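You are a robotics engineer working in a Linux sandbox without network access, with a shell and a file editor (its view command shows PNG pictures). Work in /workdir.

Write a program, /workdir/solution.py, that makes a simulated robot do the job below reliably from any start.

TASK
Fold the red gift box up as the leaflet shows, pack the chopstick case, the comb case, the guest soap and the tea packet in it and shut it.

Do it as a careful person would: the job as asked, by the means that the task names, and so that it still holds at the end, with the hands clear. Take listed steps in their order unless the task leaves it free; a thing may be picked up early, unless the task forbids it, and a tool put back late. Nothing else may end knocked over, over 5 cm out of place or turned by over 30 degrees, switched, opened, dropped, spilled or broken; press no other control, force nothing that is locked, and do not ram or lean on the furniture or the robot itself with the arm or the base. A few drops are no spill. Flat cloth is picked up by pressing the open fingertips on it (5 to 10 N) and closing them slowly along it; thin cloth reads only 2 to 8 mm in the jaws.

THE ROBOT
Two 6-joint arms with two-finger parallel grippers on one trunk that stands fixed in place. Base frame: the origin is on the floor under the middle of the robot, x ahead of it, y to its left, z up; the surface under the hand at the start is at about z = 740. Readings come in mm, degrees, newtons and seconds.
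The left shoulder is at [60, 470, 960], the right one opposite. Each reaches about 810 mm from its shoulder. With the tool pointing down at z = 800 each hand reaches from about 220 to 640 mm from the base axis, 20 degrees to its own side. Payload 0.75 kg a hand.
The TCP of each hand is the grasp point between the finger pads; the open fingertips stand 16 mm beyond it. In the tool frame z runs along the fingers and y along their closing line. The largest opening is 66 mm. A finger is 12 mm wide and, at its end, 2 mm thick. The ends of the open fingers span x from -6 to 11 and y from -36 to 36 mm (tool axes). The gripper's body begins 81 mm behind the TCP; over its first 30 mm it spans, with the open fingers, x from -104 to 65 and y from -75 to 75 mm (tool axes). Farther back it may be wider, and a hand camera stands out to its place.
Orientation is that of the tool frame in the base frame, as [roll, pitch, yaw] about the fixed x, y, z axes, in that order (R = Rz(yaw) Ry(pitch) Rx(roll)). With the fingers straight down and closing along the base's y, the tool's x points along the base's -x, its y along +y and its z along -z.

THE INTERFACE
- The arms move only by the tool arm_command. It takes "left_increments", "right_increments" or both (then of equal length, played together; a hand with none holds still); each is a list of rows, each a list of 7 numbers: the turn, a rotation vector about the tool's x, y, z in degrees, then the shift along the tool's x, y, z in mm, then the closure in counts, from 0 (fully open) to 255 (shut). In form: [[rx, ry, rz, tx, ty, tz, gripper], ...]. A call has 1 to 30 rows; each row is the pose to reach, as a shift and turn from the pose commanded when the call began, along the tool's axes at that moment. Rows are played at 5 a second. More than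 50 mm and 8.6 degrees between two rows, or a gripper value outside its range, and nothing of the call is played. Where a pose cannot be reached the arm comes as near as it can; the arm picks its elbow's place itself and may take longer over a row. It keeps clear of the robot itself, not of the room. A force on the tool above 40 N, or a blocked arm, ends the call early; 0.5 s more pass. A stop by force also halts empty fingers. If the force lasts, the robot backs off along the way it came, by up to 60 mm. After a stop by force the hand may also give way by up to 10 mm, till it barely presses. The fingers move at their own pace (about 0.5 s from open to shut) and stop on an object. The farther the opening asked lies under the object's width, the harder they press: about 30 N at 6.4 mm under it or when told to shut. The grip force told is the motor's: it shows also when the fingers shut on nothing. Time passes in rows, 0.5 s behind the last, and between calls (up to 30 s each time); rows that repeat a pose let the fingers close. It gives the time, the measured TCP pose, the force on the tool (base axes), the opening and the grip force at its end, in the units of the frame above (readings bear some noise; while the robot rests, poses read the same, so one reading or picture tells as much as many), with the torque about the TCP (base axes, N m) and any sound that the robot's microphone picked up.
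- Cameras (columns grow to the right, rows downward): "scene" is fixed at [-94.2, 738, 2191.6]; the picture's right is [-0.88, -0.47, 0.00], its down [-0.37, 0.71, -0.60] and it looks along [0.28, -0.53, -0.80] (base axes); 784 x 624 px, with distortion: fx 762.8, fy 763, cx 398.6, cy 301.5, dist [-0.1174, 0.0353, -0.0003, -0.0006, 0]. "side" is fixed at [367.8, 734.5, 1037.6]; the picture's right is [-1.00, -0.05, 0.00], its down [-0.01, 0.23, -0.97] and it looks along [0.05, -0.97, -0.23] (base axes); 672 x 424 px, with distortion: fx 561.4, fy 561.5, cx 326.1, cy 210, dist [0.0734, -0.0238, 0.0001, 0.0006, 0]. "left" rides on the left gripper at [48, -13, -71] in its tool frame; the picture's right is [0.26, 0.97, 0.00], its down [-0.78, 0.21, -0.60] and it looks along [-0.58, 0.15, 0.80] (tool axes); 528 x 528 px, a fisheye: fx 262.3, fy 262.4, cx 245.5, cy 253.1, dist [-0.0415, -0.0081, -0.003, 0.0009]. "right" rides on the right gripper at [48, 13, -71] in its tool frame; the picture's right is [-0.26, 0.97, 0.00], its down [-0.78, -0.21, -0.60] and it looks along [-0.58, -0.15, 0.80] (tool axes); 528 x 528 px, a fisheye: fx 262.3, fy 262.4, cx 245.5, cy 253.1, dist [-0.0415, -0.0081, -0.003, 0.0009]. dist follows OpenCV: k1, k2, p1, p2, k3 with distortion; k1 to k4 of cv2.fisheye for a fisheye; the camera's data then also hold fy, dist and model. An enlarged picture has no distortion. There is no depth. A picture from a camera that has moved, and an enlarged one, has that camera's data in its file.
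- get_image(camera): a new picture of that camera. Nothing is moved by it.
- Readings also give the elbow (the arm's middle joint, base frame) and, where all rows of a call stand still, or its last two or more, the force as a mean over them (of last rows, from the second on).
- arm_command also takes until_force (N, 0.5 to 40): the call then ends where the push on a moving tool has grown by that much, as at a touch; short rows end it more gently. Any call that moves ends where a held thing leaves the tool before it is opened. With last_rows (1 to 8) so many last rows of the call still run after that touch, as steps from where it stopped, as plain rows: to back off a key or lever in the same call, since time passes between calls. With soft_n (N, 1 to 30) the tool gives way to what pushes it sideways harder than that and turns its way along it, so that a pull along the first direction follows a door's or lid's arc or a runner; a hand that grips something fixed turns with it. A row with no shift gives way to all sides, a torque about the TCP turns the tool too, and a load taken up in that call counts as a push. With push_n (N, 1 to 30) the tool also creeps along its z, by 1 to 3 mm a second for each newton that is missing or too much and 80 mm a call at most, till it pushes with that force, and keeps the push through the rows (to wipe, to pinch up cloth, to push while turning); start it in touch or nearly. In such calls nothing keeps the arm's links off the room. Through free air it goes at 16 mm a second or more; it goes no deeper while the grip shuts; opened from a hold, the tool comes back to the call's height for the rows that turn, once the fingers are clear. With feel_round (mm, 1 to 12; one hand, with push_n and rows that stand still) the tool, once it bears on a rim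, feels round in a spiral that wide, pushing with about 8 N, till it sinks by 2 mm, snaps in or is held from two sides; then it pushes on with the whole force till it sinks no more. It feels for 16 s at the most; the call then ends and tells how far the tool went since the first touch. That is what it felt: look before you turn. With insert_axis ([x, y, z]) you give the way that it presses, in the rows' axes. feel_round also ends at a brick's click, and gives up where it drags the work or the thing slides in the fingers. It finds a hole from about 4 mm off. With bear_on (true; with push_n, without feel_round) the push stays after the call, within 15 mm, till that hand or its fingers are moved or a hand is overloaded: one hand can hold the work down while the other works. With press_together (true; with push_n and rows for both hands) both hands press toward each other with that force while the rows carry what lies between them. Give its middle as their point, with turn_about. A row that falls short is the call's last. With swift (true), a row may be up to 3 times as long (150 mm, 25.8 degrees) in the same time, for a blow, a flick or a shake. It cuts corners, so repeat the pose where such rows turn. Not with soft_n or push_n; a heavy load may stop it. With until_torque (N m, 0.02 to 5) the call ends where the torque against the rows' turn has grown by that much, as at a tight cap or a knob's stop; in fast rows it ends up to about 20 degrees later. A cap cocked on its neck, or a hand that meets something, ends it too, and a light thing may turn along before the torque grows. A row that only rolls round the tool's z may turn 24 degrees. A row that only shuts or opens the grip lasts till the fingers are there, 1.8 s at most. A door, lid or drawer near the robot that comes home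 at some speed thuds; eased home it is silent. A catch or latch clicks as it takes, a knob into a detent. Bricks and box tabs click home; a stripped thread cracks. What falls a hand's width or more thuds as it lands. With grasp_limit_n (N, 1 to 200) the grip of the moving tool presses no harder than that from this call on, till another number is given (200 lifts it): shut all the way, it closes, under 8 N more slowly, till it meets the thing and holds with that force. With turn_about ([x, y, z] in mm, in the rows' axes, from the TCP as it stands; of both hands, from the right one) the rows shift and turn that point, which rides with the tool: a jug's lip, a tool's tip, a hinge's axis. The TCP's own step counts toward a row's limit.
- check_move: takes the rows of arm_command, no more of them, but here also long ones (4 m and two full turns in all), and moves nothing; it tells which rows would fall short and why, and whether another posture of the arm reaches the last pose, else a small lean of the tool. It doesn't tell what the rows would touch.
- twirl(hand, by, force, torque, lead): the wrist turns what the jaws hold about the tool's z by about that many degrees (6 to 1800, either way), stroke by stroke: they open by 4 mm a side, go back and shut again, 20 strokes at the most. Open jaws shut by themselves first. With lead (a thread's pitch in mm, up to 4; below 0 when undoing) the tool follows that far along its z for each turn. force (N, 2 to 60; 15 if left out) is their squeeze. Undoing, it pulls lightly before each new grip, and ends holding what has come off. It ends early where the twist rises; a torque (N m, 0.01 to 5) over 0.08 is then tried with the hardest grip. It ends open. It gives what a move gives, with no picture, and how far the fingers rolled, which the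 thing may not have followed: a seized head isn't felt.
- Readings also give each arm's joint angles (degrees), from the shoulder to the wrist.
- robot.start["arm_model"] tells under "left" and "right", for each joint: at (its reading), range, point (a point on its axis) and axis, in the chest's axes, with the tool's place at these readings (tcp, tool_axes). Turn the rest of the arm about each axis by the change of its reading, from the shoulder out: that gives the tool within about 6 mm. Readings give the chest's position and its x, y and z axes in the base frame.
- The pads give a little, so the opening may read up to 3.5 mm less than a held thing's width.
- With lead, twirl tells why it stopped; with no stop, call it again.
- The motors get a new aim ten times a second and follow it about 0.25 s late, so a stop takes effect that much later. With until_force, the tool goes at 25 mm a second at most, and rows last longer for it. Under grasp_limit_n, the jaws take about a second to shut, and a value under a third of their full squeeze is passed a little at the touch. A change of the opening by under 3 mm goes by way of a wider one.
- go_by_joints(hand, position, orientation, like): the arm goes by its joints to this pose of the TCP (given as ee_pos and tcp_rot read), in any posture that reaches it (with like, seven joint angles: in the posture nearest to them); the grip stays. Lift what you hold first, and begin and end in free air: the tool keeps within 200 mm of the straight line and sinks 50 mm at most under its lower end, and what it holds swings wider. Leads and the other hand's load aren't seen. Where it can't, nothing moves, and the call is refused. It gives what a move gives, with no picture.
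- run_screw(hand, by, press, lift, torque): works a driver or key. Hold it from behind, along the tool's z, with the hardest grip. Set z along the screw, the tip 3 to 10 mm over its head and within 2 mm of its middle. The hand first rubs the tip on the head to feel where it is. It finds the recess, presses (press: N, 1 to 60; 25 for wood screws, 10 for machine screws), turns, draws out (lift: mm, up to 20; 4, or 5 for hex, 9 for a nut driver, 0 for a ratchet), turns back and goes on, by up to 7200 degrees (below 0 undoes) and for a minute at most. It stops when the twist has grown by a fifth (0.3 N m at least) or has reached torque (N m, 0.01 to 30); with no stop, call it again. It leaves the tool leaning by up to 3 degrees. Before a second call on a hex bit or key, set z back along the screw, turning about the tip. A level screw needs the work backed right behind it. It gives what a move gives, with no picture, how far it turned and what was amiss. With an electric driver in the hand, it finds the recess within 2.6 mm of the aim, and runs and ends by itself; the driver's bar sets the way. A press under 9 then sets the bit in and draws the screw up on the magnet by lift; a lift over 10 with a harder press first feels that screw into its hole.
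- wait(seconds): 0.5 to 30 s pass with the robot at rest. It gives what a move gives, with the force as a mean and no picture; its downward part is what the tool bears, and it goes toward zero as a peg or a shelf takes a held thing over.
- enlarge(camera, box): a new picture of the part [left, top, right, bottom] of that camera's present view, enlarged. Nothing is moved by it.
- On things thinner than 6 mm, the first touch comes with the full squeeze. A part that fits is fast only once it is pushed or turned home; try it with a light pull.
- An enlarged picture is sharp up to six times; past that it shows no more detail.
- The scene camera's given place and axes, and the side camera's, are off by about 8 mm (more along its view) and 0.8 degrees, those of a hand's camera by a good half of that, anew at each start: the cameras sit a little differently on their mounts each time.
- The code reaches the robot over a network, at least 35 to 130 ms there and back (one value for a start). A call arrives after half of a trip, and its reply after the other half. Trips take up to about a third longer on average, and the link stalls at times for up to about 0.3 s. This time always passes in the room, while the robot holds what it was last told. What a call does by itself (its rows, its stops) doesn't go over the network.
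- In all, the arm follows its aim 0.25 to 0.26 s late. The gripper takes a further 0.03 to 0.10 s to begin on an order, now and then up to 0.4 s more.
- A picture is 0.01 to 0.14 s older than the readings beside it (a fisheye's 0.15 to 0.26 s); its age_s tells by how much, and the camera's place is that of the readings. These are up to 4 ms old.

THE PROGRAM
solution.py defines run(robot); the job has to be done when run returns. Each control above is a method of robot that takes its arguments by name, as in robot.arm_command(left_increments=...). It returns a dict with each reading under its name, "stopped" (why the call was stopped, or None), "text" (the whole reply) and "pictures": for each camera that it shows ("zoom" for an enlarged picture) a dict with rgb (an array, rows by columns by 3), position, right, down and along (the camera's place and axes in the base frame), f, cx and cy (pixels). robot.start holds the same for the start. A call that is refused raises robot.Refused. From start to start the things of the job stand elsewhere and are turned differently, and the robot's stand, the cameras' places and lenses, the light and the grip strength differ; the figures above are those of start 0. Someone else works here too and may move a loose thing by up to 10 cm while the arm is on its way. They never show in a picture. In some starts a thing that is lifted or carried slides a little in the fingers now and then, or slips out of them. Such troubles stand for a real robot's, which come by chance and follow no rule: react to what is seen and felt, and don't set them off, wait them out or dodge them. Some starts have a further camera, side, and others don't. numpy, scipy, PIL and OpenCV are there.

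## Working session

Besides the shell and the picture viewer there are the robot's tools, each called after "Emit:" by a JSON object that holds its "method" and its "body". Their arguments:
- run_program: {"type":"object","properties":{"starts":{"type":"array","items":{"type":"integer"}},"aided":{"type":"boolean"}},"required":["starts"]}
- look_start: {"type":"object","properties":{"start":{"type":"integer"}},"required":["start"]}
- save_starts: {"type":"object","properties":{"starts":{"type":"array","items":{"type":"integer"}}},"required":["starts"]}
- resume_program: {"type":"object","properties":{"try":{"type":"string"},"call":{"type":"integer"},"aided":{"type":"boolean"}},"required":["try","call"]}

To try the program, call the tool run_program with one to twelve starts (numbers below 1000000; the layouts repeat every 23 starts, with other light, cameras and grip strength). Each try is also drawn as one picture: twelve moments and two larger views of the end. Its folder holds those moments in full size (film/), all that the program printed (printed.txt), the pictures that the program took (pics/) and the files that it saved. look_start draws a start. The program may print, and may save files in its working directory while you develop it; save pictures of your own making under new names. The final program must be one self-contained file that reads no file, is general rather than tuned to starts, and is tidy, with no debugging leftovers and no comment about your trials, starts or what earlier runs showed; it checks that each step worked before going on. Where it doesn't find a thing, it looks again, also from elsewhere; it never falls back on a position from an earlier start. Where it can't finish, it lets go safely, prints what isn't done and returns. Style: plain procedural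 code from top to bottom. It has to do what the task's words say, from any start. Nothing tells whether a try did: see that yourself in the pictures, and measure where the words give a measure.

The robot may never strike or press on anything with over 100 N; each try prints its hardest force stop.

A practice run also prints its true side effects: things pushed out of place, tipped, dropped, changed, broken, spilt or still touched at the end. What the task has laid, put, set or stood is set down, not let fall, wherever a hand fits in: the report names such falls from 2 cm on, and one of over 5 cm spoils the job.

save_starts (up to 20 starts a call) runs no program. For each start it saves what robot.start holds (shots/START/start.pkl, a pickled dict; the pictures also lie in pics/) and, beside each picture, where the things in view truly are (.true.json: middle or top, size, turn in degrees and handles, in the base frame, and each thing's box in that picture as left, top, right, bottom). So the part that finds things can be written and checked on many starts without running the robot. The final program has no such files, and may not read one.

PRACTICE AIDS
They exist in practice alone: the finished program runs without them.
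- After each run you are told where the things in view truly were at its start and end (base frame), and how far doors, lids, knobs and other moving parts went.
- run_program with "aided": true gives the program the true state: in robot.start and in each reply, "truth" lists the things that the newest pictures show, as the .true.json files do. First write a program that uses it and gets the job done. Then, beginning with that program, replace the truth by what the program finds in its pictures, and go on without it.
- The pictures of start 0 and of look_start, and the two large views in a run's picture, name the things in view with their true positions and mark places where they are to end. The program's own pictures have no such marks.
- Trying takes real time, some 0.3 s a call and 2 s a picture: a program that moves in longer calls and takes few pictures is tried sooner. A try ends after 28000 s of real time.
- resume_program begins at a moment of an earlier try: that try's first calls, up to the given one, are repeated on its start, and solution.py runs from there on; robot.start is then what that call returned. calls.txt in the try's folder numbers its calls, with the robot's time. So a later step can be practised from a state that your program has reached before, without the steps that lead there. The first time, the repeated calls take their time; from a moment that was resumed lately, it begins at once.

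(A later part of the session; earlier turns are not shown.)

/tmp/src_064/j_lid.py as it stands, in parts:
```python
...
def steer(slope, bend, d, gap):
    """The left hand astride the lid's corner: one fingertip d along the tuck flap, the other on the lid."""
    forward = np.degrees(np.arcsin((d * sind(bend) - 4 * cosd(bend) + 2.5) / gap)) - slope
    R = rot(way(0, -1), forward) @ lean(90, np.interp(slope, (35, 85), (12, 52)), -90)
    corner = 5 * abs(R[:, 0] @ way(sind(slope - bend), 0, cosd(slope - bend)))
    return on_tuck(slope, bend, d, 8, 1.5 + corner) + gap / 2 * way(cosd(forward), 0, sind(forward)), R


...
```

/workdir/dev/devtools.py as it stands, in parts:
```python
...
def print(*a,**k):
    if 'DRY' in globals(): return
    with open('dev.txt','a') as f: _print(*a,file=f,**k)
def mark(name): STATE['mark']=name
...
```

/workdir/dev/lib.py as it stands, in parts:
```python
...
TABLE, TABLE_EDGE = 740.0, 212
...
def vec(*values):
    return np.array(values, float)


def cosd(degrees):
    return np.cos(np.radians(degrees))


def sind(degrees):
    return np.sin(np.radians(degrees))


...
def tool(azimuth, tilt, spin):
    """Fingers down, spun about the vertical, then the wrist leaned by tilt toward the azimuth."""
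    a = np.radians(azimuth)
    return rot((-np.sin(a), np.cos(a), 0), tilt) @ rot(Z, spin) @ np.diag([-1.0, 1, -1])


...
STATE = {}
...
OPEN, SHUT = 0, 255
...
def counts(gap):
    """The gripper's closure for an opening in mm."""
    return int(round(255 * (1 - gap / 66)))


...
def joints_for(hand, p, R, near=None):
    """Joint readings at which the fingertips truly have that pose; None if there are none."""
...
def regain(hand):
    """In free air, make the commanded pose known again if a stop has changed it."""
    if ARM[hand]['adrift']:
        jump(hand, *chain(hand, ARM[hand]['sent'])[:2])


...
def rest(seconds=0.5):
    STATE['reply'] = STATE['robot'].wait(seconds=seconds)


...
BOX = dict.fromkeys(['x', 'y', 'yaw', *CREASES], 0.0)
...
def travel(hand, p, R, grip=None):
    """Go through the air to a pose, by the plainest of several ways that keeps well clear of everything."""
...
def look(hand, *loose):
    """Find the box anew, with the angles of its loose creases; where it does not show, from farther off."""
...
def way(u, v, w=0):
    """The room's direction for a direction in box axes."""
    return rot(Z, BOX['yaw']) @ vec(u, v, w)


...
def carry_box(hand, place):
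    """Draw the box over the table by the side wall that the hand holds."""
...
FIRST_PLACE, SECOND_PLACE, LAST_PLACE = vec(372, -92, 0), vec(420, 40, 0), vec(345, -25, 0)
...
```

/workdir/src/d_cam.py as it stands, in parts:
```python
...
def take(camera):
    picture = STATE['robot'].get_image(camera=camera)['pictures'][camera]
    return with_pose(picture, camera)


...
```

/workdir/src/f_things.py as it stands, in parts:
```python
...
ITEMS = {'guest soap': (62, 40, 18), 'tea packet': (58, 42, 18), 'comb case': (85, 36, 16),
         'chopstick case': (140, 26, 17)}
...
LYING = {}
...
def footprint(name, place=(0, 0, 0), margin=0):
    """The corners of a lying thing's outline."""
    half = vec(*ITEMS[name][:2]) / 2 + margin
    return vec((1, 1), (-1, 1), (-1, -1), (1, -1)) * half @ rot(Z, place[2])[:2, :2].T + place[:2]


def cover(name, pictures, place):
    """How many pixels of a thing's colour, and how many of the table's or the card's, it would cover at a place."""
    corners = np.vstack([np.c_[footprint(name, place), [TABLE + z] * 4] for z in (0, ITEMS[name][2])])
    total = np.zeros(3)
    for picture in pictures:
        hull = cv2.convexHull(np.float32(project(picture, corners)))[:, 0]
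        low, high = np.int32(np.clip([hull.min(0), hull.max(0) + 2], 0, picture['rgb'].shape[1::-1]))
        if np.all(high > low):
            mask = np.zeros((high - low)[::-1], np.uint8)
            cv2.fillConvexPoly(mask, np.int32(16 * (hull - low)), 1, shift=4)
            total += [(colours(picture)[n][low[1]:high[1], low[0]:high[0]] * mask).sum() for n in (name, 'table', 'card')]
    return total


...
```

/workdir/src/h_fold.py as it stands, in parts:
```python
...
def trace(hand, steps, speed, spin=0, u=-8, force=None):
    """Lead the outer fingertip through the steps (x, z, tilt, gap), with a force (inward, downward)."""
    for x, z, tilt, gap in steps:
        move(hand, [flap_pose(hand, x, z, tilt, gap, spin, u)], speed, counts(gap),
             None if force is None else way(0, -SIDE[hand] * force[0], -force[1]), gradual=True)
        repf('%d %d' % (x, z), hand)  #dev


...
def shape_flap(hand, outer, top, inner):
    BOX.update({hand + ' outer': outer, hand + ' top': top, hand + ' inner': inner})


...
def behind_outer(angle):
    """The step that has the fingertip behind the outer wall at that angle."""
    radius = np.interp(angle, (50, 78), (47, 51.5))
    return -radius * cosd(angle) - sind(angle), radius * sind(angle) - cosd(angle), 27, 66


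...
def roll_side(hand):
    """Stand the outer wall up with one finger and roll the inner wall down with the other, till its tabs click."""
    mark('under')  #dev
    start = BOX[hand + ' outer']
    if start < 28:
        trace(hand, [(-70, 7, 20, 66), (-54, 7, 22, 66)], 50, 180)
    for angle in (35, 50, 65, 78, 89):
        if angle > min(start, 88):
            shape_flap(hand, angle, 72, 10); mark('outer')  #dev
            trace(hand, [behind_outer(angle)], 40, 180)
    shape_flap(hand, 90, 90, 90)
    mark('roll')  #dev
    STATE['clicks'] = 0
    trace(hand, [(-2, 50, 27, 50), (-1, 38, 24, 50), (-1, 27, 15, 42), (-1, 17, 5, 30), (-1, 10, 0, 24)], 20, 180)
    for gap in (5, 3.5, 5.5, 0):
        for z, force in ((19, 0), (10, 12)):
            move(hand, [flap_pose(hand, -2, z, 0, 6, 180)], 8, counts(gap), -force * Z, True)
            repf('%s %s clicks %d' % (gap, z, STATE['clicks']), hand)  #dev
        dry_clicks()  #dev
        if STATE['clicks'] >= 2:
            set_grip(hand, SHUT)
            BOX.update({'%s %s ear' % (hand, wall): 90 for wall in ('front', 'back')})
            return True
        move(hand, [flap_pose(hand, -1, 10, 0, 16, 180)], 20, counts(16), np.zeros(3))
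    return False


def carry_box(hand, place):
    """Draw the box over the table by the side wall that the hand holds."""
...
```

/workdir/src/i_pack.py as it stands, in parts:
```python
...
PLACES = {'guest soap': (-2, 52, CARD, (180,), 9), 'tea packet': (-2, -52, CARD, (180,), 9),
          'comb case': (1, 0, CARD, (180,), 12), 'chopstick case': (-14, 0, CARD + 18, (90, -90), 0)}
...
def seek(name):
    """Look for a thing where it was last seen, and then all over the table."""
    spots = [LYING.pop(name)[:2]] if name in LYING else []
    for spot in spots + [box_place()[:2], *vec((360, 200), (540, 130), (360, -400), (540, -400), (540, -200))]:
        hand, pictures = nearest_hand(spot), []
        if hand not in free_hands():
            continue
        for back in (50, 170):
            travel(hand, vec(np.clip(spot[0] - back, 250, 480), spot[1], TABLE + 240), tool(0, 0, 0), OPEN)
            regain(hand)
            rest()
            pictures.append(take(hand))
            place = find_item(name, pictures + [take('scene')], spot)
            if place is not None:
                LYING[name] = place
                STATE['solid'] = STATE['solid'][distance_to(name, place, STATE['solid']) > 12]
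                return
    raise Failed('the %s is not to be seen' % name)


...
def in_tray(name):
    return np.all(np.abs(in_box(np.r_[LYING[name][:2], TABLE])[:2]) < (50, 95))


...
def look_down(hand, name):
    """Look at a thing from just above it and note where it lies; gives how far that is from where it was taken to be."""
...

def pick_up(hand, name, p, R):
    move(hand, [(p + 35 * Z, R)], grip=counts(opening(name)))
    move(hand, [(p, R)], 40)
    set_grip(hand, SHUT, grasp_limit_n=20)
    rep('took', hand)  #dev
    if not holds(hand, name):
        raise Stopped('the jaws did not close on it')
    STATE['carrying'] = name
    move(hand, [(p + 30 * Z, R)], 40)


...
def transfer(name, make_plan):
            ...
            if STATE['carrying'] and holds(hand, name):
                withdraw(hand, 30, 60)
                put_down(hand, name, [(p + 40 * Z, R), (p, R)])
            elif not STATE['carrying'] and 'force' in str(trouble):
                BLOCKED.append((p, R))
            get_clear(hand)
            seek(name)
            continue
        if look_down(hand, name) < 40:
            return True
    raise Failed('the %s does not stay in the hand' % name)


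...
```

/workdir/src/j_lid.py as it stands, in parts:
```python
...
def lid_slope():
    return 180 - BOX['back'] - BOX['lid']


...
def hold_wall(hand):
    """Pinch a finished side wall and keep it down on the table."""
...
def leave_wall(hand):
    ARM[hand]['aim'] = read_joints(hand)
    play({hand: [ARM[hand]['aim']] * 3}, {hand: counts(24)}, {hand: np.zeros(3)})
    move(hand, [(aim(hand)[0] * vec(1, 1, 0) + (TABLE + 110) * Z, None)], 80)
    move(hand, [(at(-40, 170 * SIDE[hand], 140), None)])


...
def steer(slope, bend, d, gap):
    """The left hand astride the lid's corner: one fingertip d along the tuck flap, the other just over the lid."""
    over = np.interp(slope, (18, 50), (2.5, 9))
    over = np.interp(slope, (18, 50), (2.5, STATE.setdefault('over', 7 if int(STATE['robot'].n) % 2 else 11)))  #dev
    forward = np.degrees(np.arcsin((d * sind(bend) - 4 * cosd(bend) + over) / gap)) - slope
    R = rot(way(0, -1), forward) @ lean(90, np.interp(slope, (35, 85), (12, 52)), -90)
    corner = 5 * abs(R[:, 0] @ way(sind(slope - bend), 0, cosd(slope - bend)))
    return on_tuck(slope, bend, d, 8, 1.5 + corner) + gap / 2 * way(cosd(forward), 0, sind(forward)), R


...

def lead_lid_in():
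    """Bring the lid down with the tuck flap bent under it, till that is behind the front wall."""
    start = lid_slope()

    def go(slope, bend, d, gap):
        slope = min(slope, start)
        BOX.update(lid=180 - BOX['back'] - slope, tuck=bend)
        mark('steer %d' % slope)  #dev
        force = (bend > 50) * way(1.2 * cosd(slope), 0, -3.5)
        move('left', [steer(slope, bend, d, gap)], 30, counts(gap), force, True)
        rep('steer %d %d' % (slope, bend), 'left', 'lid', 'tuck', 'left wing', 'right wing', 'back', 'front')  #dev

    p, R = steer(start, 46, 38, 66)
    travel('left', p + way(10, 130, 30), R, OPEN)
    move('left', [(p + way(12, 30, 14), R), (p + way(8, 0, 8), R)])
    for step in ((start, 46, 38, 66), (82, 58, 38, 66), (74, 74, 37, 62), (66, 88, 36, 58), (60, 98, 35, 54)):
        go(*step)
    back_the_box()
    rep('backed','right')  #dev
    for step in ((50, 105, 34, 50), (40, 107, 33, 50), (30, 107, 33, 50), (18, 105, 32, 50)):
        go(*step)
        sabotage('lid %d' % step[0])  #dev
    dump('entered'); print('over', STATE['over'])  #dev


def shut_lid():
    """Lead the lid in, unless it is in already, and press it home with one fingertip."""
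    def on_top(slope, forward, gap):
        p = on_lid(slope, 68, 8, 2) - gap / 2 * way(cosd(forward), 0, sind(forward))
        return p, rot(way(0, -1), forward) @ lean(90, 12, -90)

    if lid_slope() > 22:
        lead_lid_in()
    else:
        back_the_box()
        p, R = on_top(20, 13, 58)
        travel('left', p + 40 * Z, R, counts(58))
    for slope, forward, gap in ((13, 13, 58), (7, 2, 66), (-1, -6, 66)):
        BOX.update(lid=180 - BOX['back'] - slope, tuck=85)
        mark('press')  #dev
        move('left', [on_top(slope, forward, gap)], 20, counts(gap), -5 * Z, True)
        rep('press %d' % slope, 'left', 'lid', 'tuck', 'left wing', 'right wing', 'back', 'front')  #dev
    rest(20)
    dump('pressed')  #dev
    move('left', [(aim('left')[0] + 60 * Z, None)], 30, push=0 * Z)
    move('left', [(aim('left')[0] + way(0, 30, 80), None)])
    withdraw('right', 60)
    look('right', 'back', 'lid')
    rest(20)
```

```bash
cd /workdir && cat dev/rolls.py; python3 dev/rolls.py R '065*' | cut -c1-220; python3 dev/rolls.py L '065*' | cut -c1-220
```

```text
import sys,re,glob
for d in sorted(sum([glob.glob('runs/'+p) for p in sys.argv[2:]],[])):
    L=open(d+'/dev.txt').read().split('\n')
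    ks=[i for i,l in enumerate(L) if '] knee' in l]
    for i in ks:
        m=[l for l in L[i+1:i+40] if re.match(r'\s+\[\d+\] (-?\d+ -?\d+|[\d.]+ \d+ clicks)',l)]
        side='L' if 'Louter' in m[0] else 'R'
        if side not in sys.argv[1]: continue
        out=[]
        for l in m[:13]:
            g=re.match(r'\s+\[\d+\] (.*?) \[(.*?)\] F \[(.*?)\].*outer=([-\d.]+).*top=([-\d.]+).*inner=([-\d.]+)',l)
            if not g: continue
            p=[float(x) for x in g[2].split()]
            out.append('%s:%.0f,%.0f|%.0f,%.0f,%.0f'%(g[1].replace(' clicks ','c').replace(' ','/'),abs(p[1]),p[2],float(g[4]),float(g[5]),float(g[6])))
        print(d[5:].replace('_start',':'),side,' '.join(out[2:11]))
065:81 R -39/26:113,38|32,71,7 -30/35:106,47|43,71,7 -21/44:95,57|57,71,7 -11/50:85,63|70,71,7 -1/51:75,65|82,71,7 -2/50:80,59|85,72,7 -1/38:80,48|84,88,8 -1/27:82,37|87,89,29 -1/17:85,20|90,102,47
065:82 R -39/26:114,39|32,71,8 -30/35:107,48|44,71,8 -21/44:97,57|57,71,8 -11/50:85,65|70,71,8 -1/51:76,66|82,71,8 -2/50:82,60|84,73,8 -1/38:80,50|83,87,9 -1/27:82,36|88,94,25 -1/17:85,22|90,102,45
065:83 R -39/26:114,36|32,71,8 -30/35:108,43|41,70,8 -21/44:98,52|55,70,8 -11/50:86,63|70,70,8 -1/51:76,66|83,70,8 -2/50:81,60|86,72,7 -1/38:80,51|86,84,8 -1/27:81,36|90,100,17 -1/17:85,23|90,103,42
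065:84 R -39/26:114,38|31,69,8 -30/35:108,47|42,69,8 -21/44:96,58|58,69,8 -11/50:86,66|70,69,8 -1/51:76,67|82,69,8 -2/50:81,61|86,70,8 -1/38:81,50|83,87,10 -1/27:81,36|88,92,27 -1/17:85,22|90,101,45
065:86 R -39/26:113,38|34,72,7 -30/35:106,48|44,72,7 -21/44:96,57|58,72,7 -11/50:86,64|70,72,7 -1/51:77,66|82,72,7 -2/50:81,60|86,72,7 -1/38:81,48|85,88,9 -1/27:81,34|90,99,21 -1/17:85,21|90,101,47
065:89 R -39/26:114,37|30,72,6 -30/35:106,47|43,72,6 -21/44:98,56|54,72,6 -11/50:86,65|68,72,6 -1/51:76,68|81,72,6 -2/50:82,60|82,76,6 -1/38:80,50|83,88,8 -1/27:80,39|89,85,31 -1/17:84,23|89,94,53
065:90 R -39/26:113,37|33,71,8 -30/35:106,45|44,71,8 -21/44:96,54|57,71,8 -11/50:84,63|72,71,8 -1/51:76,65|82,71,8 -2/50:82,58|84,74,8 -1/38:80,48|84,87,9 -1/27:81,34|89,100,20 -1/17:85,20|90,101,49
065:92 R -39/26:113,38|33,70,8 -30/35:107,46|43,70,8 -21/44:97,55|56,70,8 -11/50:85,64|71,70,8 -1/51:76,66|82,70,8 -2/50:82,60|84,73,8 -1/38:80,49|85,86,10 -1/27:81,36|88,94,25 -1/17:85,22|90,101,46
065:93 R -39/26:114,37|29,70,8 -30/35:108,45|38,70,8 -21/44:98,54|52,70,8 -11/50:87,64|65,70,8 -1/51:76,66|79,70,8 -2/50:88,58|64,78,20 -1/38:85,56|65,79,20 -1/27:81,45|72,-16,128 -1/17:74,43|81,-16,128
065:94 R -39/26:115,37|31,72,8 -30/35:106,46|44,72,8 -21/44:98,54|56,72,8 -11/50:86,62|70,72,8 -1/51:75,64|84,72,8 -2/50:81,59|86,73,8 -1/38:81,48|84,88,9 -1/27:81,35|88,94,25 -1/17:85,20|90,102,48
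065:95 R -39/26:114,38|32,71,8 -30/35:107,47|44,71,8 -21/44:97,56|57,71,8 -11/50:86,65|70,71,8 -1/51:76,67|82,71,8 -2/50:81,61|85,72,8 -1/38:80,49|84,88,9 -1/27:80,36|88,99,19 -1/17:86,22|89,100,49
065:97 R -39/26:115,37|31,71,6 -30/35:107,47|43,71,6 -21/44:97,56|56,71,6 -11/50:85,64|70,71,6 -1/51:76,66|82,71,6 -2/50:81,62|85,72,6 -1/38:80,49|84,88,8 -1/27:81,36|88,100,18 -1/17:85,21|89,100,47
065:81 L -39/26:113,38|35,68,7 -30/35:105,47|48,68,7 -21/44:95,57|62,68,7 -11/50:85,62|75,68,7 -1/51:76,65|86,68,7 -2/50:80,62|90,68,7 -1/38:81,48|88,84,10 -1/27:82,36|91,84,32 -1/17:87,21|90,92,54
065:82 L -39/26:111,38|36,68,7 -30/35:103,48|50,68,7 -21/44:94,58|63,68,7 -11/50:84,63|77,68,7 -1/51:74,65|88,68,7 -2/50:80,60|89,69,7 -1/38:79,50|90,80,9 -1/27:81,35|91,88,28 -1/17:87,22|90,93,53
065:83 L -39/26:112,39|37,70,8 -30/35:104,49|50,70,8 -21/44:95,58|62,70,8 -11/50:86,64|74,70,8 -1/51:77,66|85,70,8 -2/50:80,62|90,69,8 -1/38:80,48|89,83,11 -1/27:82,34|91,91,28 -1/17:87,21|90,96,51
065:84 L -39/26:112,38|36,73,7 -30/35:103,48|50,72,7 -21/44:95,57|62,72,7 -11/50:84,64|76,72,7 -1/51:75,66|87,72,7 -2/50:81,59|87,72,7 -1/38:79,50|89,82,8 -1/27:81,36|91,89,27 -1/17:87,20|89,96,51
065:86 L -39/26:112,39|37,73,6 -30/35:103,48|51,73,6 -21/44:95,58|63,73,6 -11/50:85,64|76,73,6 -1/51:75,66|88,73,6 -2/50:81,60|89,72,6 -1/38:80,50|90,81,8 -1/27:82,36|91,89,27 -1/17:87,22|91,92,53
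065:89 L -39/26:111,38|38,73,4 -30/35:103,47|51,73,4 -21/44:94,56|64,73,4 -11/50:84,63|78,72,4 -1/51:75,66|88,72,4 -2/50:80,60|91,69,4 -1/38:80,49|90,78,12 -1/27:82,37|91,70,46 -1/17:88,20|90,78,70
065:90 L -39/26:112,39|37,70,7 -30/35:107,47|46,70,7 -21/44:96,57|60,70,7 -11/50:86,63|73,70,7 -1/51:77,66|84,70,7 -2/50:81,61|88,69,7 -1/38:81,49|86,85,8 -1/27:83,36|90,89,28 -1/17:87,21|90,99,49
065:92 L -39/26:111,39|38,72,6 -30/35:104,48|50,72,6 -21/44:94,57|63,72,6 -11/50:84,63|76,72,6 -1/51:74,64|88,72,6 -2/50:80,60|90,69,6 -1/38:79,48|90,81,10 -1/27:81,36|91,84,32 -1/17:87,20|90,92,57
065:93 L -39/26:112,41|39,70,6 -30/35:107,48|47,70,6 -21/44:98,57|60,70,6 -11/50:88,63|73,70,6 -1/51:76,65|86,70,6 -2/50:80,63|90,69,6 -1/38:82,48|87,82,13 -1/27:84,37|90,78,39 -1/17:88,21|90,91,56
065:94 L -39/26:113,38|36,71,6 -30/35:104,48|50,71,6 -21/44:95,56|62,71,6 -11/50:85,65|76,70,6 -1/51:76,67|86,70,6 -2/50:81,62|88,70,6 -1/38:80,50|89,80,7 -1/27:82,37|91,89,23 -1/17:86,22|90,98,45
065:95 L -39/26:112,40|39,69,8 -30/35:104,48|51,69,8 -21/44:95,58|63,69,8 -11/50:86,64|76,69,8 -1/51:76,66|87,69,8 -2/50:81,61|89,69,8 -1/38:80,50|89,80,9 -1/27:82,35|91,91,24 -1/17:87,21|90,100,45
065:97 L -39/26:112,38|37,71,7 -30/35:105,46|48,71,7 -21/44:95,57|62,71,7 -11/50:86,63|75,71,7 -1/51:75,65|88,71,7 -2/50:80,61|89,70,7 -1/38:80,48|89,82,10 -1/27:82,35|91,86,32 -1/17:88,20|90,94,54
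```

```bash
cd /workdir && cat dev/devtools.py dev/y2.py | head -220
```

```text
# ---- dev only
import pickle, json, os, time
np.set_printoptions(precision=1, suppress=True, linewidth=200)
OVERRIDE=False
def short(n): return n.replace('left ','L').replace('right ','R').replace(' ','')
class Counting:
    def __init__(s, robot): s.r=robot; s.n=0; s.start=robot.start; s.Refused=robot.Refused; s.truth={}; s.log=[]; s.eat(robot.start)
    def eat(s, r):
        for t in r.get('truth') or []:
            o=s.truth.get(t['name'])
            if o and 'centre' in t and 'now' not in t:
                d=np.linalg.norm(np.subtract(o['centre'],t['centre']))
                if t['name'] not in ('red gift box','knurled post') and d>4 and not STATE.get('carrying'): print('  MOVED',s.n,t['name'],o['centre'],o.get('yaw'),'->',t['centre'],t.get('yaw'))
                if t['name']=='red gift box' and (d>5 or abs(t['yaw']-o['yaw'])>2 or t['tilt']>2) and not STATE.get('mark','').startswith(('crease ','place_blank')): print('  BOXMOVED',s.n,STATE.get('mark'),o['centre'],o['yaw']+90,'->',t['centre'],t['yaw']+90,t['tilt'])
            s.truth[t['name'].replace('red gift box ','').replace(' wall','').replace('lid wing','wing').replace(' flap','')]=dict(t,n=s.n)
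    def __getattr__(s, k):
        f=getattr(s.r,k)
        def g(**kw):
            s.n+=1; r=f(**kw); s.eat(r)
            if 'left_force' in r:
                old=STATE['reply']; STATE['reply']=r
                with open('log.pkl','ab') as fh: pickle.dump((s.n,k,{h:dict(sent=ARM[h]['sent'],aim=ARM[h]['aim'],heading=ARM[h]['heading'],q=read_joints(h),F=r[h+'_force'],T=r[h+'_ft_torque'],gap=r[h+'_finger_gap']) for h in SIDE}),fh)
                STATE['reply']=old
            if r.get('stopped'): print('STOPPED', s.n, r['stopped'])
            for l in r['text'].split('\n'):
                if 'sound' in l or 'heard' in l or 'click' in l or 'short' in l: print('  TEXT', s.n, l)
            return r
        return g
def tbox():
    b=STATE['robot'].truth.get('red gift box'); return vec(*b['centre'][:2],b['yaw']+90) if b else np.full(3,np.nan)
def truth(label='', names=None):
    R=STATE['robot']; T=R.truth; b=T.get('red gift box')
    s=' '.join('%s=%.0f%s'%(short(n),t['now'],'' if t['n']>=R.n-1 else '?') for n,t in sorted(T.items()) if 'now' in t and (abs(t['now'])>1.5))
    print('[%d %.0fs] %s |'%(R.n,STATE['reply']['clock'],label), b and (b['centre'],b['yaw']+90,b['tilt']), s)
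def checkpoint(name):
    R=STATE['robot']
    pickle.dump(dict(ARM=ARM,BOX=BOX,LYING=LYING,PARK=PARK,BLOCKED=BLOCKED,STATE={k:v for k,v in STATE.items() if k not in ('robot','reply')},n=R.n,truth=R.truth,start={'pictures':R.start['pictures']}),open('cp_%s.pkl'%name,'wb')); print('CHECKPOINT',name,R.n)
def restore(robot,path):
    d=pickle.load(open(path,'rb')); R=Counting(robot); begin(R); R.n=d['n']; R.truth=d['truth']; R.start=d['start']; r=STATE['reply']
    [ARM[h].update(d['ARM'][h]) for h in SIDE]; BOX.update(d['BOX']); LYING.update(d['LYING']); PARK.update(d['PARK']); STATE.update(d['STATE']); STATE['robot']=R
    STATE['reply']=r if 'left_force' in r else R.wait(seconds=0.5)
def ang(name): return STATE['robot'].truth.get(name,{}).get('now')
def blend(name=None,to=None): STATE['blend']=name and (name,BOX.get(name,0),to)
def dry_clicks():
    if 'DRY' in globals(): STATE['clicks']=2
def packed(pics):
    out=[]
    for p in pics:
        p={a:b for a,b in p.items() if a not in ('red','green','evidence','colours')}; p['rgb']=cv2.imencode('.png',p['rgb'],[cv2.IMWRITE_PNG_COMPRESSION,1])[1]; out.append(p)
    return out
def save(kind,pics,**k):
    R=STATE['robot']
    pickle.dump(dict(mark=STATE.get('phase'),pics=packed(pics),BOX=dict(BOX),LYING=dict(LYING),truth=R.truth,n=R.n,frame=STATE.get('frame'),q={h:read_joints(h) for h in SIDE},ARM={h:{k:ARM[h].get(k) for k in ('offset','shift','mount','grip')} for h in SIDE},**k),open('%s_%04d.pkl'%(kind,R.n),'wb'))
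def dump(label,hand=None):
    if 'DRY' in globals(): return
    save('dump',[zoom(at(30,0,50),270)]+([take(hand)] if hand else [take('scene'),take('left'),take('right')]),label=label); truth(label)
def calibrated(pictures):
    STATE['frame']=box_place()-tbox(); print('frame',STATE['frame'],'views',[len(ARM[h]['views']) for h in SIDE],'park',PARK['left'])
    for h in SIDE: print('  ',h,ARM[h]['offset'],ARM[h]['shift'])
    pickle.dump({h:ARM[h]['blind'] for h in SIDE},open('blind.pkl','wb')); save('survey',pictures)
def looked(pictures,loose,before,x,agreed):
    R=STATE['robot']; T=R.truth; b=dict(zip(BOX,x)); save('dump',pictures,label='look',loose=loose,before=before,x=x)
    fresh=lambda n: n in T and T[n]['n']>=R.n-3
    print('[%d %.0fs] look %s n%d/%d'%(R.n,STATE['reply']['clock'],pictures[-1]['camera'],agreed.sum(),len(agreed)),x[:3],'err',x[:3]-tbox()-STATE['frame'],' '.join('%s %.0f/%s'%(short(n),b[n],'%.0f'%T[n]['now'] if fresh(n) else '?') for n in BOX if n in loose or (fresh(n) and abs(T[n]['now']-b[n])>6)))
    for n in loose:
        if OVERRIDE and fresh(n) and abs(T[n]['now']-BOX[n])>6 and 'top' not in n: print('  OVERRIDE',n); BOX[n]=T[n]['now']
def found_item(name,pictures,score,ratio,place):
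    t=STATE['robot'].truth.get(name); e=place-vec(*t['centre'][:2],t['yaw'])-STATE['frame'] if t else np.zeros(3); e[2]=(e[2]+90)%180-90; e[:2]=e[:2]@rot(Z,place[2])[:2,:2]
    print('  [%d] find %s %d pics %.2f %.2f'%(STATE['robot'].n,name,len(pictures),score,ratio),place,'err',e)
    if len(pictures)<4: save('item',pictures,name=name,place=place)
def travelled(hand,p,least,rows):
    if least>=5: (_print if 'DRY' in globals() else print)('  TRAVEL',STATE['robot'].n,STATE.get('mark'),hand,in_box(p),'lack %.0f'%least,rows and len(rows))
_print=print
def print(*a,**k):
    if 'DRY' in globals(): return
    with open('dev.txt','a') as f: _print(*a,file=f,**k)
def mark(name): STATE['mark']=name
def boot(robot):
    if RESUME: restore(robot,RESUME)
    else: begin(Counting(robot))
def rep(l,hand,*names):
    T=STATE['robot'].truth; b=T.get('red gift box',dict(centre=0,yaw=0,tilt=0)); r=STATE['reply']
    print('  [%d] %s'%(STATE['robot'].n,l),in_box(tip(hand)[0]),'F',rot(Z,-BOX['yaw'])@r[hand+'_force'],' '.join('%s=%s%s'%(short(n),ang(n),'' if T.get(n,{}).get('n',0)>=STATE['robot'].n else '?') for n in names),b['centre'],b['yaw']+90,b['tilt'],'gap',r[hand+'_finger_gap'])
def repf(l,hand): rep(l,hand,*[hand+' '+n for n in ('outer','top','inner')])
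def phase(name):
    """checkpoint; True if the phase is to be run"""
    global SKIP
    if SKIP and name!=SKIP: return False
    if not SKIP and 'DRY' not in globals() and name!='take_bearings': checkpoint(name)
    SKIP=None; mark(name); STATE['phase']=name; return True
def at_call(n):
    """after boot from a checkpoint: take the commanded state of a later call"""
    with open(os.path.dirname(RESUME)+'/log.pkl','rb') as f:
        while True:
            m,k,d=pickle.load(f)
            if m==n: break
    for h in SIDE: ARM[h].update(sent=d[h]['sent'],aim=d[h]['aim'],heading=d[h]['heading'])
    STATE['robot'].n=n
SABOTAGE=set()
def sabotage(k):
    if k in SABOTAGE: SABOTAGE.remove(k); raise Stopped('sabotage '+k)
def run(robot):
    import traceback
    boot(robot)
    try:
        for step in JOB:
            if phase(step.__name__): step()
        _print('DONE', round(STATE['reply']['clock']),'cpu',round(time.process_time()))
    except Exception as e:
        if 'DRY' in globals(): raise
        print(traceback.format_exc()); _print('FAILED in', STATE['phase'], STATE['robot'].n, repr(e)[:200])
        dump('failed')
```

```bash
cd /workdir && cp -r src /tmp/src_065 && cat > /tmp/ed.py <<'EOF'
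def sub(f,a,b):
    s=open('/workdir/src/'+f).read(); assert s.count(a)==1,(f,a,s.count(a)); open('/workdir/src/'+f,'w').write(s.replace(a,b))
EOF
cat > /tmp/e1.py <<'EOF'
exec(open('/tmp/ed.py').read())
sub('j_lid.py','''    over = np.interp(slope, (18, 50), (2.5, 9))
    over = np.interp(slope, (18, 50), (2.5, STATE.setdefault('over', 7 if int(STATE['robot'].n) % 2 else 11)))  #dev
    forward = np.degrees(np.arcsin((d * sind(bend) - 4 * cosd(bend) + over) / gap)) - slope
''','''    forward = np.degrees(np.arcsin((d * sind(bend) - 4 * cosd(bend) + 2.5) / gap)) - slope
''')
sub('j_lid.py','''        slope = min(slope, start)
''','''        slope = min(slope, start)
        gap = 48 if STATE['variant'] else gap  #dev
''')
sub('j_lid.py','''    p, R = steer(start, 46, 38, 66)
    travel('left', p + way(10, 130, 30), R, OPEN)
''','''    gap = 42
    gap = 48 if STATE.setdefault('variant', int(STATE['robot'].n) % 2) else 42  #dev
    p, R = steer(start, 46, 25, gap)
    travel('left', p + way(10, 130, 30), R, counts(gap))
''')
sub('j_lid.py','''((start, 46, 38, 66), (82, 58, 38, 66), (74, 74, 37, 62), (66, 88, 36, 58), (60, 98, 35, 54))''','''((start, 46, 25, 42), (82, 58, 25, 42), (74, 74, 26, 42), (66, 88, 27, 42), (60, 98, 28, 46))''')
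sub('j_lid.py','''((50, 105, 34, 50), (40, 107, 33, 50), (30, 107, 33, 50), (18, 105, 32, 50))''','''((50, 105, 29, 46), (40, 107, 30, 50), (30, 107, 31, 50), (18, 105, 31, 50))''')
sub('j_lid.py','''print('over', STATE['over'])''','''print('variant', STATE['variant'])''')
sub('h_fold.py','''    start = BOX[hand + ' outer']
    if start < 28:
        trace(hand, [(-70, 7, 20, 66), (-54, 7, 22, 66)], 50, 180)
    for angle in (35, 50, 65, 78, 89):
        if angle > min(start, 88):
            shape_flap(hand, angle, 72, 10); mark('outer')  #dev
            trace(hand, [behind_outer(angle)], 40, 180)
    shape_flap(hand, 90, 90, 90)
    mark('roll')  #dev
    STATE['clicks'] = 0
    trace(hand, [(-2, 50, 27, 50), (-1, 38, 24, 50), (-1, 27, 15, 42), (-1, 17, 5, 30), (-1, 10, 0, 24)], 20, 180)
''','''    start = BOX[hand + ' outer']
    if start < 28:
        trace(hand, [(-70, 7, 20, 66), (-54, 7, 22, 66)], 50, 180)
    if hand == 'right':
        # the left hand, which holds the box by a wall, gives way to the push
        BOX['y'] += 3
    for angle in (35, 50, 65, 78):
        if angle > start:
            shape_flap(hand, angle, 72, 10); mark('outer')  #dev
            trace(hand, [behind_outer(angle)], 40, 180)
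    for angle in (90, 95, 99):
        x, z, _, _ = behind_outer(angle)
        shape_flap(hand, angle, 72, 10); mark('outer')  #dev
        trace(hand, [(x, z, 35, 66)], 40, 180)
        trace(hand, [(x - 2, 50, 35, 50)], 20, 180)
        # the jaws stay wider if the inner finger has met the wall's end instead of passing over it
        if STATE['reply'][hand + '_finger_gap'] < 54:
            break
    else:
        return False
    shape_flap(hand, 90, 90, 90)
    mark('roll')  #dev
    STATE['clicks'] = 0
    trace(hand, [(-1, 38, 24, 50), (-1, 27, 15, 42), (-1, 17, 5, 30), (-1, 10, 0, 24)], 20, 180)
''')
EOF
python3 /tmp/e1.py; grep -n "gap" runs/065_start81/dev.txt | grep -E "\] -2 50|\] -1 51" | cut -c1-200; grep -h -E "\] -2 50" runs/06[45]*/dev.txt | sed 's/.*gap//' | tr '\n' ' '; ls runs/065_start84/ | head -80
```

```text
110:  [347] -1 51 [-7.2 75.8 64.8] F [-7.6  9.3  0.6] Louter=86.3 Ltop=68.1 Linner=7.2 [376.0, -101.0, 741.0] -2.0 0 gap 65.9
111:  [348] -2 50 [-7.2 80.4 62.4] F [ 7.7 -7.9 -4.1] Louter=89.6 Ltop=67.9 Linner=7.2 [376.0, -101.0, 741.0] -2.0 0 gap 49.4
149:  [415] -1 51 [ -6.3 -75.3  64.6] F [-7.7 -7.7  0.7] Router=81.7 Rtop=71.0 Rinner=6.9 [416.0, 37.0, 742.0] -1.0 0 gap 66.1
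150:  [416] -2 50 [ -5.7 -79.7  59.4] F [ 8.   8.7 -4.4] Router=85.2 Rtop=72.3 Rinner=7.0 [417.0, 37.0, 741.0] -1.0 0 gap 49.7
 49.4  49.7  49.6  50.4  49.1  50.6  50.7  50.1  49.9  50.3  50.5  50.5  50.0  50.6  49.5  49.6  50.3  59.3  50.5  49.8  50.3  50.4  49.7  50.1  50.6  50.4 blind.pkl
calls.txt
cp_bring_near.pkl
cp_clear_the_way.pkl
cp_crease.pkl
cp_fold_left_ears.pkl
cp_fold_right_ears.pkl
cp_lock_left_side.pkl
cp_lock_right_side.pkl
cp_pack_things.pkl
cp_place_blank.pkl
cp_raise_back.pkl
cp_raise_front.pkl
cp_raise_left_flap.pkl
cp_raise_right_flap.pkl
dev.txt
dump_0137.pkl
dump_0150.pkl
dump_0163.pkl
dump_0170.pkl
dump_0195.pkl
dump_0245.pkl
dump_0258.pkl
dump_0271.pkl
dump_0283.pkl
dump_0293.pkl
dump_0301.pkl
dump_0312.pkl
dump_0325.pkl
dump_0350.pkl
dump_0369.pkl
dump_0391.pkl
dump_0397.pkl
dump_0407.pkl
dump_0418.pkl
dump_0437.pkl
dump_0460.pkl
dump_0470.pkl
dump_0491.pkl
dump_0513.pkl
dump_0534.pkl
dump_0561.pkl
film
film.png
item_0092.pkl
item_0101.pkl
item_0104.pkl
item_0116.pkl
item_0120.pkl
item_0133.pkl
item_0460.pkl
item_0470.pkl
item_0473.pkl
item_0486.pkl
item_0495.pkl
item_0508.pkl
item_0516.pkl
item_0529.pkl
item_0537.pkl
item_0549.pkl
item_0553.pkl
item_0557.pkl
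log.pkl
pics
printed.txt
solution.py
survey_0089.pkl
```

```bash
cd /workdir && cat > /tmp/e2.py <<'EOF'
exec(open('/tmp/ed.py').read())
sub('f_things.py','''def cover(name, pictures, place):
    """How many pixels of a thing's colour, and how many of the table's or the card's, it would cover at a place."""
    corners = np.vstack([np.c_[footprint(name, place), [TABLE + z] * 4] for z in (0, ITEMS[name][2])])
''','''def cover(name, pictures, place, floor=0):
    """How many pixels of a thing's colour, and how many of the table's or the card's, it would cover at a place."""
    corners = np.vstack([np.c_[footprint(name, place), [TABLE + floor + z] * 4] for z in (0, ITEMS[name][2])])
''')
sub('i_pack.py','''            travel(hand, vec(np.clip(spot[0] - back, 250, 480), spot[1], TABLE + 240), tool(0, 0, 0), OPEN)
''','''            above = vec(np.clip(spot[0] - back, 250, 480), spot[1], TABLE + 240), tool(0, 0, 0)
            if joints_for(hand, *above) is None:
                continue
            travel(hand, *above, OPEN)
''')
sub('i_pack.py','''def pick_up(hand, name, p, R):''','''def shows_in_tray(hand, name):
    """Whether the thing, or the glare on it, hides the box's floor where it was laid."""
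    regain(hand)
    rest()
    own, glare, card = cover(name, [take(hand)], LYING[name], PLACES[name][2])
    print('  in tray', name, own, glare, card)  #dev
    return own + glare > card


def pick_up(hand, name, p, R):''')
sub('i_pack.py','''        if look_down(hand, name) < 40:
''','''        if (in_tray(name) and shows_in_tray(hand, name)) or look_down(hand, name) < 40:
''')
sub('j_lid.py','''def lead_lid_in():''','''def fetch_back():
    """Take the box back to its place if a failed try at the lid has dragged it along."""
    if BOX['x'] < LAST_PLACE[0] - 25 and lid_slope() > 70:
        hold_wall('right')
        carry_box('right', LAST_PLACE)
        leave_wall('right')
        look('right', 'back', 'lid')


def lead_lid_in():''')
sub('j_lid.py','''    if lid_slope() > 22:
        lead_lid_in()
''','''    if lid_slope() > 22:
        fetch_back()
        lead_lid_in()
''')
EOF
python3 /tmp/e2.py; python3 build.py dev/y2.py; cat dev/p1.py; cat dry.py | head -80
```

```text
import sys,glob,pickle,time,cv2,numpy as np
sys.path.insert(0,'/workdir/dev'); import lib; from lib import *
np.set_printoptions(precision=1,suppress=True,linewidth=200)
def load(f):
    d=pickle.load(open(f,'rb'))
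    for p in d['pics']: p['rgb']=cv2.imdecode(p['rgb'],1)
    return d
def tbox(d):
    b=d['truth']['red gift box']; return dict(x=b['centre'][0],y=b['centre'][1],yaw=b['yaw']+90)
def overlay(p,box,pose):
    im=np.ascontiguousarray((255*(p['rgb']/255.)**0.7).astype(np.uint8)[:,:,::-1]); R,t=rim_frames(box)
    px=np.int32(np.clip(project(p,np.einsum('nij,nj->ni',R,RIM_CORNER)+t,pose),-2000,2000)*16)
    for ring in np.split(px,np.flatnonzero(np.diff(RIM_PANEL))+1): cv2.polylines(im,[ring],True,(255,255,0),1,cv2.LINE_AA,4)
    return im
if __name__=='__main__':
  rng=np.random.default_rng(0)
  for r in sys.argv[1:]:
    fs=sorted(glob.glob('/workdir/runs/%s/dump_*.pkl'%r)); d=load(fs[0]); BOX.update(dict.fromkeys(BOX,0.),**tbox(d))
    z=d['pics'][0]; t0=time.process_time()
    x,C,n=match([z],{},[vec(10,10,10,.8,.8,.8)]); err=x[len(BOX):]; print(r,'scene',err,np.sqrt(np.diag(C))[len(BOX):],n,'%.2fs'%(time.process_time()-t0))
    for f in fs[1:]:
        d=load(f)
        if d['label']!='look': continue
        z=d['pics'][0]; z['pose']=corrected(z['pose'],err); T=tbox(d)
        BOX.update({k:v for k,v in d['BOX'].items() if k in BOX}); BOX.update(x=T['x']+rng.normal()*5,y=T['y']+rng.normal()*5,yaw=T['yaw']+rng.normal()*2)
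        sp=dict.fromkeys(CREASES,3); sp.update(x=8,y=8,yaw=3.5,front=8,back=8); t0=time.process_time()
        x,C,n=match([z],sp,[np.full(6,1e-3)]); b=dict(zip(BOX,x)); sd=dict(zip(BOX,np.sqrt(np.diag(C))))
        print('  %d %-16s n%3d'%(d['n'],d['mark'],n),vec(*[b[k]-T[k] for k in T]),' '.join('%s %.0f/%.0f'%(k.replace('left ','L').replace('right ','R'),b[k],d['truth'][k]['now']) for k in CREASES if k in d['truth'] and d['truth'][k]['n']>=d['n']-1 and abs(b[k]-d['truth'][k]['now'])>2.5),'%.2fs'%(time.process_time()-t0))
"""Dry run of solution.py against a kinematics-only stand-in: crashes, reach, clearances. usage: dry.py start [panels]"""
import sys,os,pickle,runpy,json,glob,numpy as np
from scipy.spatial.transform import Rotation as Rot
sys.path.insert(0,'/workdir/dev'); import geo,cv2
os.makedirs('/tmp/dry',exist_ok=True); os.chdir('/tmp/dry')
G=runpy.run_path('/workdir/solution.py'); G=G['run'].__globals__
start=int(sys.argv[1]) if len(sys.argv)>1 else 11
class Fake:
    class Refused(Exception): pass
    def __init__(s):
        s.start=pickle.load(open(f'/workdir/shots/{start}/start.pkl','rb')); s.t=0; s.last=dict(s.start)
        s.start['truth']=json.load(open(f'/workdir/shots/{start}/pics/000_scene.true.json'))['things']
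    def reply(s,dt):
        s.t+=dt; r=dict(s.last,clock=s.t,text='',stopped=None,truth=[])
        for h,a in G['ARM'].items():
            q=a['aim']; p,R=G['chain'](h,q)[:2]; k=-G['SIDE'][h]
            r[h+'_ee_pos']=p.tolist(); r[h+'_tcp_rot']=Rot.from_matrix(R).as_euler('xyz',degrees=True).tolist()
            j=q*[k,1,1,k,1,k]; r[h+'_joint angles']=[j[0],j[1],0,*j[2:]]; r[h+'_finger_gap']=G['ITEMS'][G['STATE']['carrying']][1] if G['STATE']['carrying'] else 66*(1-a['grip']/255)
        return r
    def arm_command(s,**k):
        for h in ('left','right'):
            rows=k.get(h+'_increments')
            if rows:
                n=len(rows); assert n<=30; a=np.vstack([np.zeros(7),rows])
                assert np.linalg.norm(np.diff(a[:,3:6],axis=0),axis=1).max()<50
        return s.reply(n*0.2+0.6)
    def wait(s,seconds): return s.reply(seconds)
    def go_by_joints(s,hand,position,orientation,like=None):
        G['ARM'][hand]['aim']=G['solve_joints'](hand,np.array(position),Rot.from_euler('xyz',orientation,degrees=True).as_matrix(),np.array([0,0,90,0,60,0]))
        return s.reply(2.4)
    def get_image(s,camera): s.t+=2; return dict(text='',pictures={camera:dict(s.start['pictures'][camera])})
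    def enlarge(s,camera,box): s.t+=2; return dict(text='',pictures={'zoom':dict(s.start['pictures'][camera])})
f=Fake(); WORST={}; JR={}; SH=[]
play=G['play']
def hands_now(qs): return {h:(*G['tip_at'](h,qs[h]),66*(1-G['ARM'][h]['grip']/255)) for h in qs}
KEEP=np.zeros((640,1280),np.uint8)
def sweep(m):
    if 'k' not in sys.argv[2:] or m in ('','take_bearings','place_blank') or m in G['ITEMS'] or m=='pack': return
    for n in geo.names:
        if n in geo.FIX or n=='leaflet': continue
        R,t=geo.POSE[n]; P=geo.G[n]@R.T+t; lim=740+24
        lo,hi=P[P[:,2]<lim],P[P[:,2]>=lim]
        if not len(lo): continue
        pts=[*lo]+[a+(b-a)*(lim-a[2])/(b[2]-a[2]) for a in lo for b in hi]
        px=np.int32([[640-p[1],800-p[0]] for p in pts]); cv2.fillConvexPoly(KEEP,cv2.convexHull(px),255)
def checked(rows,grips=None,*a,**k):
    ARM=G['ARM']; m=G['STATE'].get('mark','')
    for h,g in (grips or {}).items(): ARM[h]['grip']=g
    last={h:ARM[h]['aim'] for h in ARM}
    N=max(len(r) for r in rows.values())
    for i in range(N):
        if G['STATE'].get('blend'): n,a0,a1=G['STATE']['blend']; G['BOX'][n]=a0+(a1-a0)*(i+1)/N
        qs={h:(rows[h][min(i,len(rows[h])-1)] if h in rows else ARM[h]['aim']) for h in ARM}
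        for key,d in geo.clear(G['BOX'],hands_now(qs),20).items():
            if key[0][1:] in ('fp','fm') and (key[1]=='table' or key[1] in G['PANELS']) and ('f' not in sys.argv[2:] or {'L':'left','R':'right'}[key[0][0]] not in rows): continue
            if key[1] in G['PANELS'] and d>5: continue
            w=WORST.setdefault(m,{}); w[key]=min(w.get(key,99),d)
        sweep(m)
        for h in rows:
            JR.setdefault(m,{}).setdefault(h,[]).append(np.r_[qs[h],np.abs(qs[h]-last[h]).max()])
        last=qs
    return play(rows,grips,*a,**k)
G['play']=checked
def snap(label,*a,**k):
    im=geo.draw(G['BOX'],hands_now({h:G['ARM'][h]['aim'] for h in G['ARM']}),views=((180,90),(-90,0),(180,0)),scale=0.7,size=(270,260)); cv2.putText(im,str(label),(5,18),0,.6,(0,0,0),1); SH.append(im)
for n in ('truth','checkpoint','rep','repf','calibrated'): G[n]=lambda *a,**k:None
G['snap']=snap
G['take']=G['zoom']=lambda *c:None
G['locate']=lambda *a:True
TH={t['name']:t for t in f.start['truth']}
for fn in glob.glob(f'/workdir/shots/{start}/pics/*.true.json'): TH.update({t['name']:t for t in json.load(open(fn))['things']})
def cal():
    b=TH['red gift box']; G['BOX'].update(x=b['centre'][0],y=b['centre'][1],yaw=b['yaw']+90); return [None]*23
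G['calibrate_all']=cal
G['note_moves']=lambda p:None
G['find_item']=lambda n,p,near=None,strict=True: G['LYING'][n].copy() if n in G['LYING'] else np.array([*TH[n]['centre'][:2],TH[n]['yaw']],float)
def survey(p):
    dy=50*(max(TH[n]['centre'][1] for n in G['ITEMS'] if n in TH)>255)
    P=[(x+r*np.cos(a),295+dy+r*np.sin(a),z) for x in (325,415) for r in (20,) for a in np.arange(0,6.28,.4) for z in range(748,830,12)]
    P+=[(x,y+dy,z) for x in range(518,568,12) for y in range(214,406,6) for z in range(748,892,12)]
```

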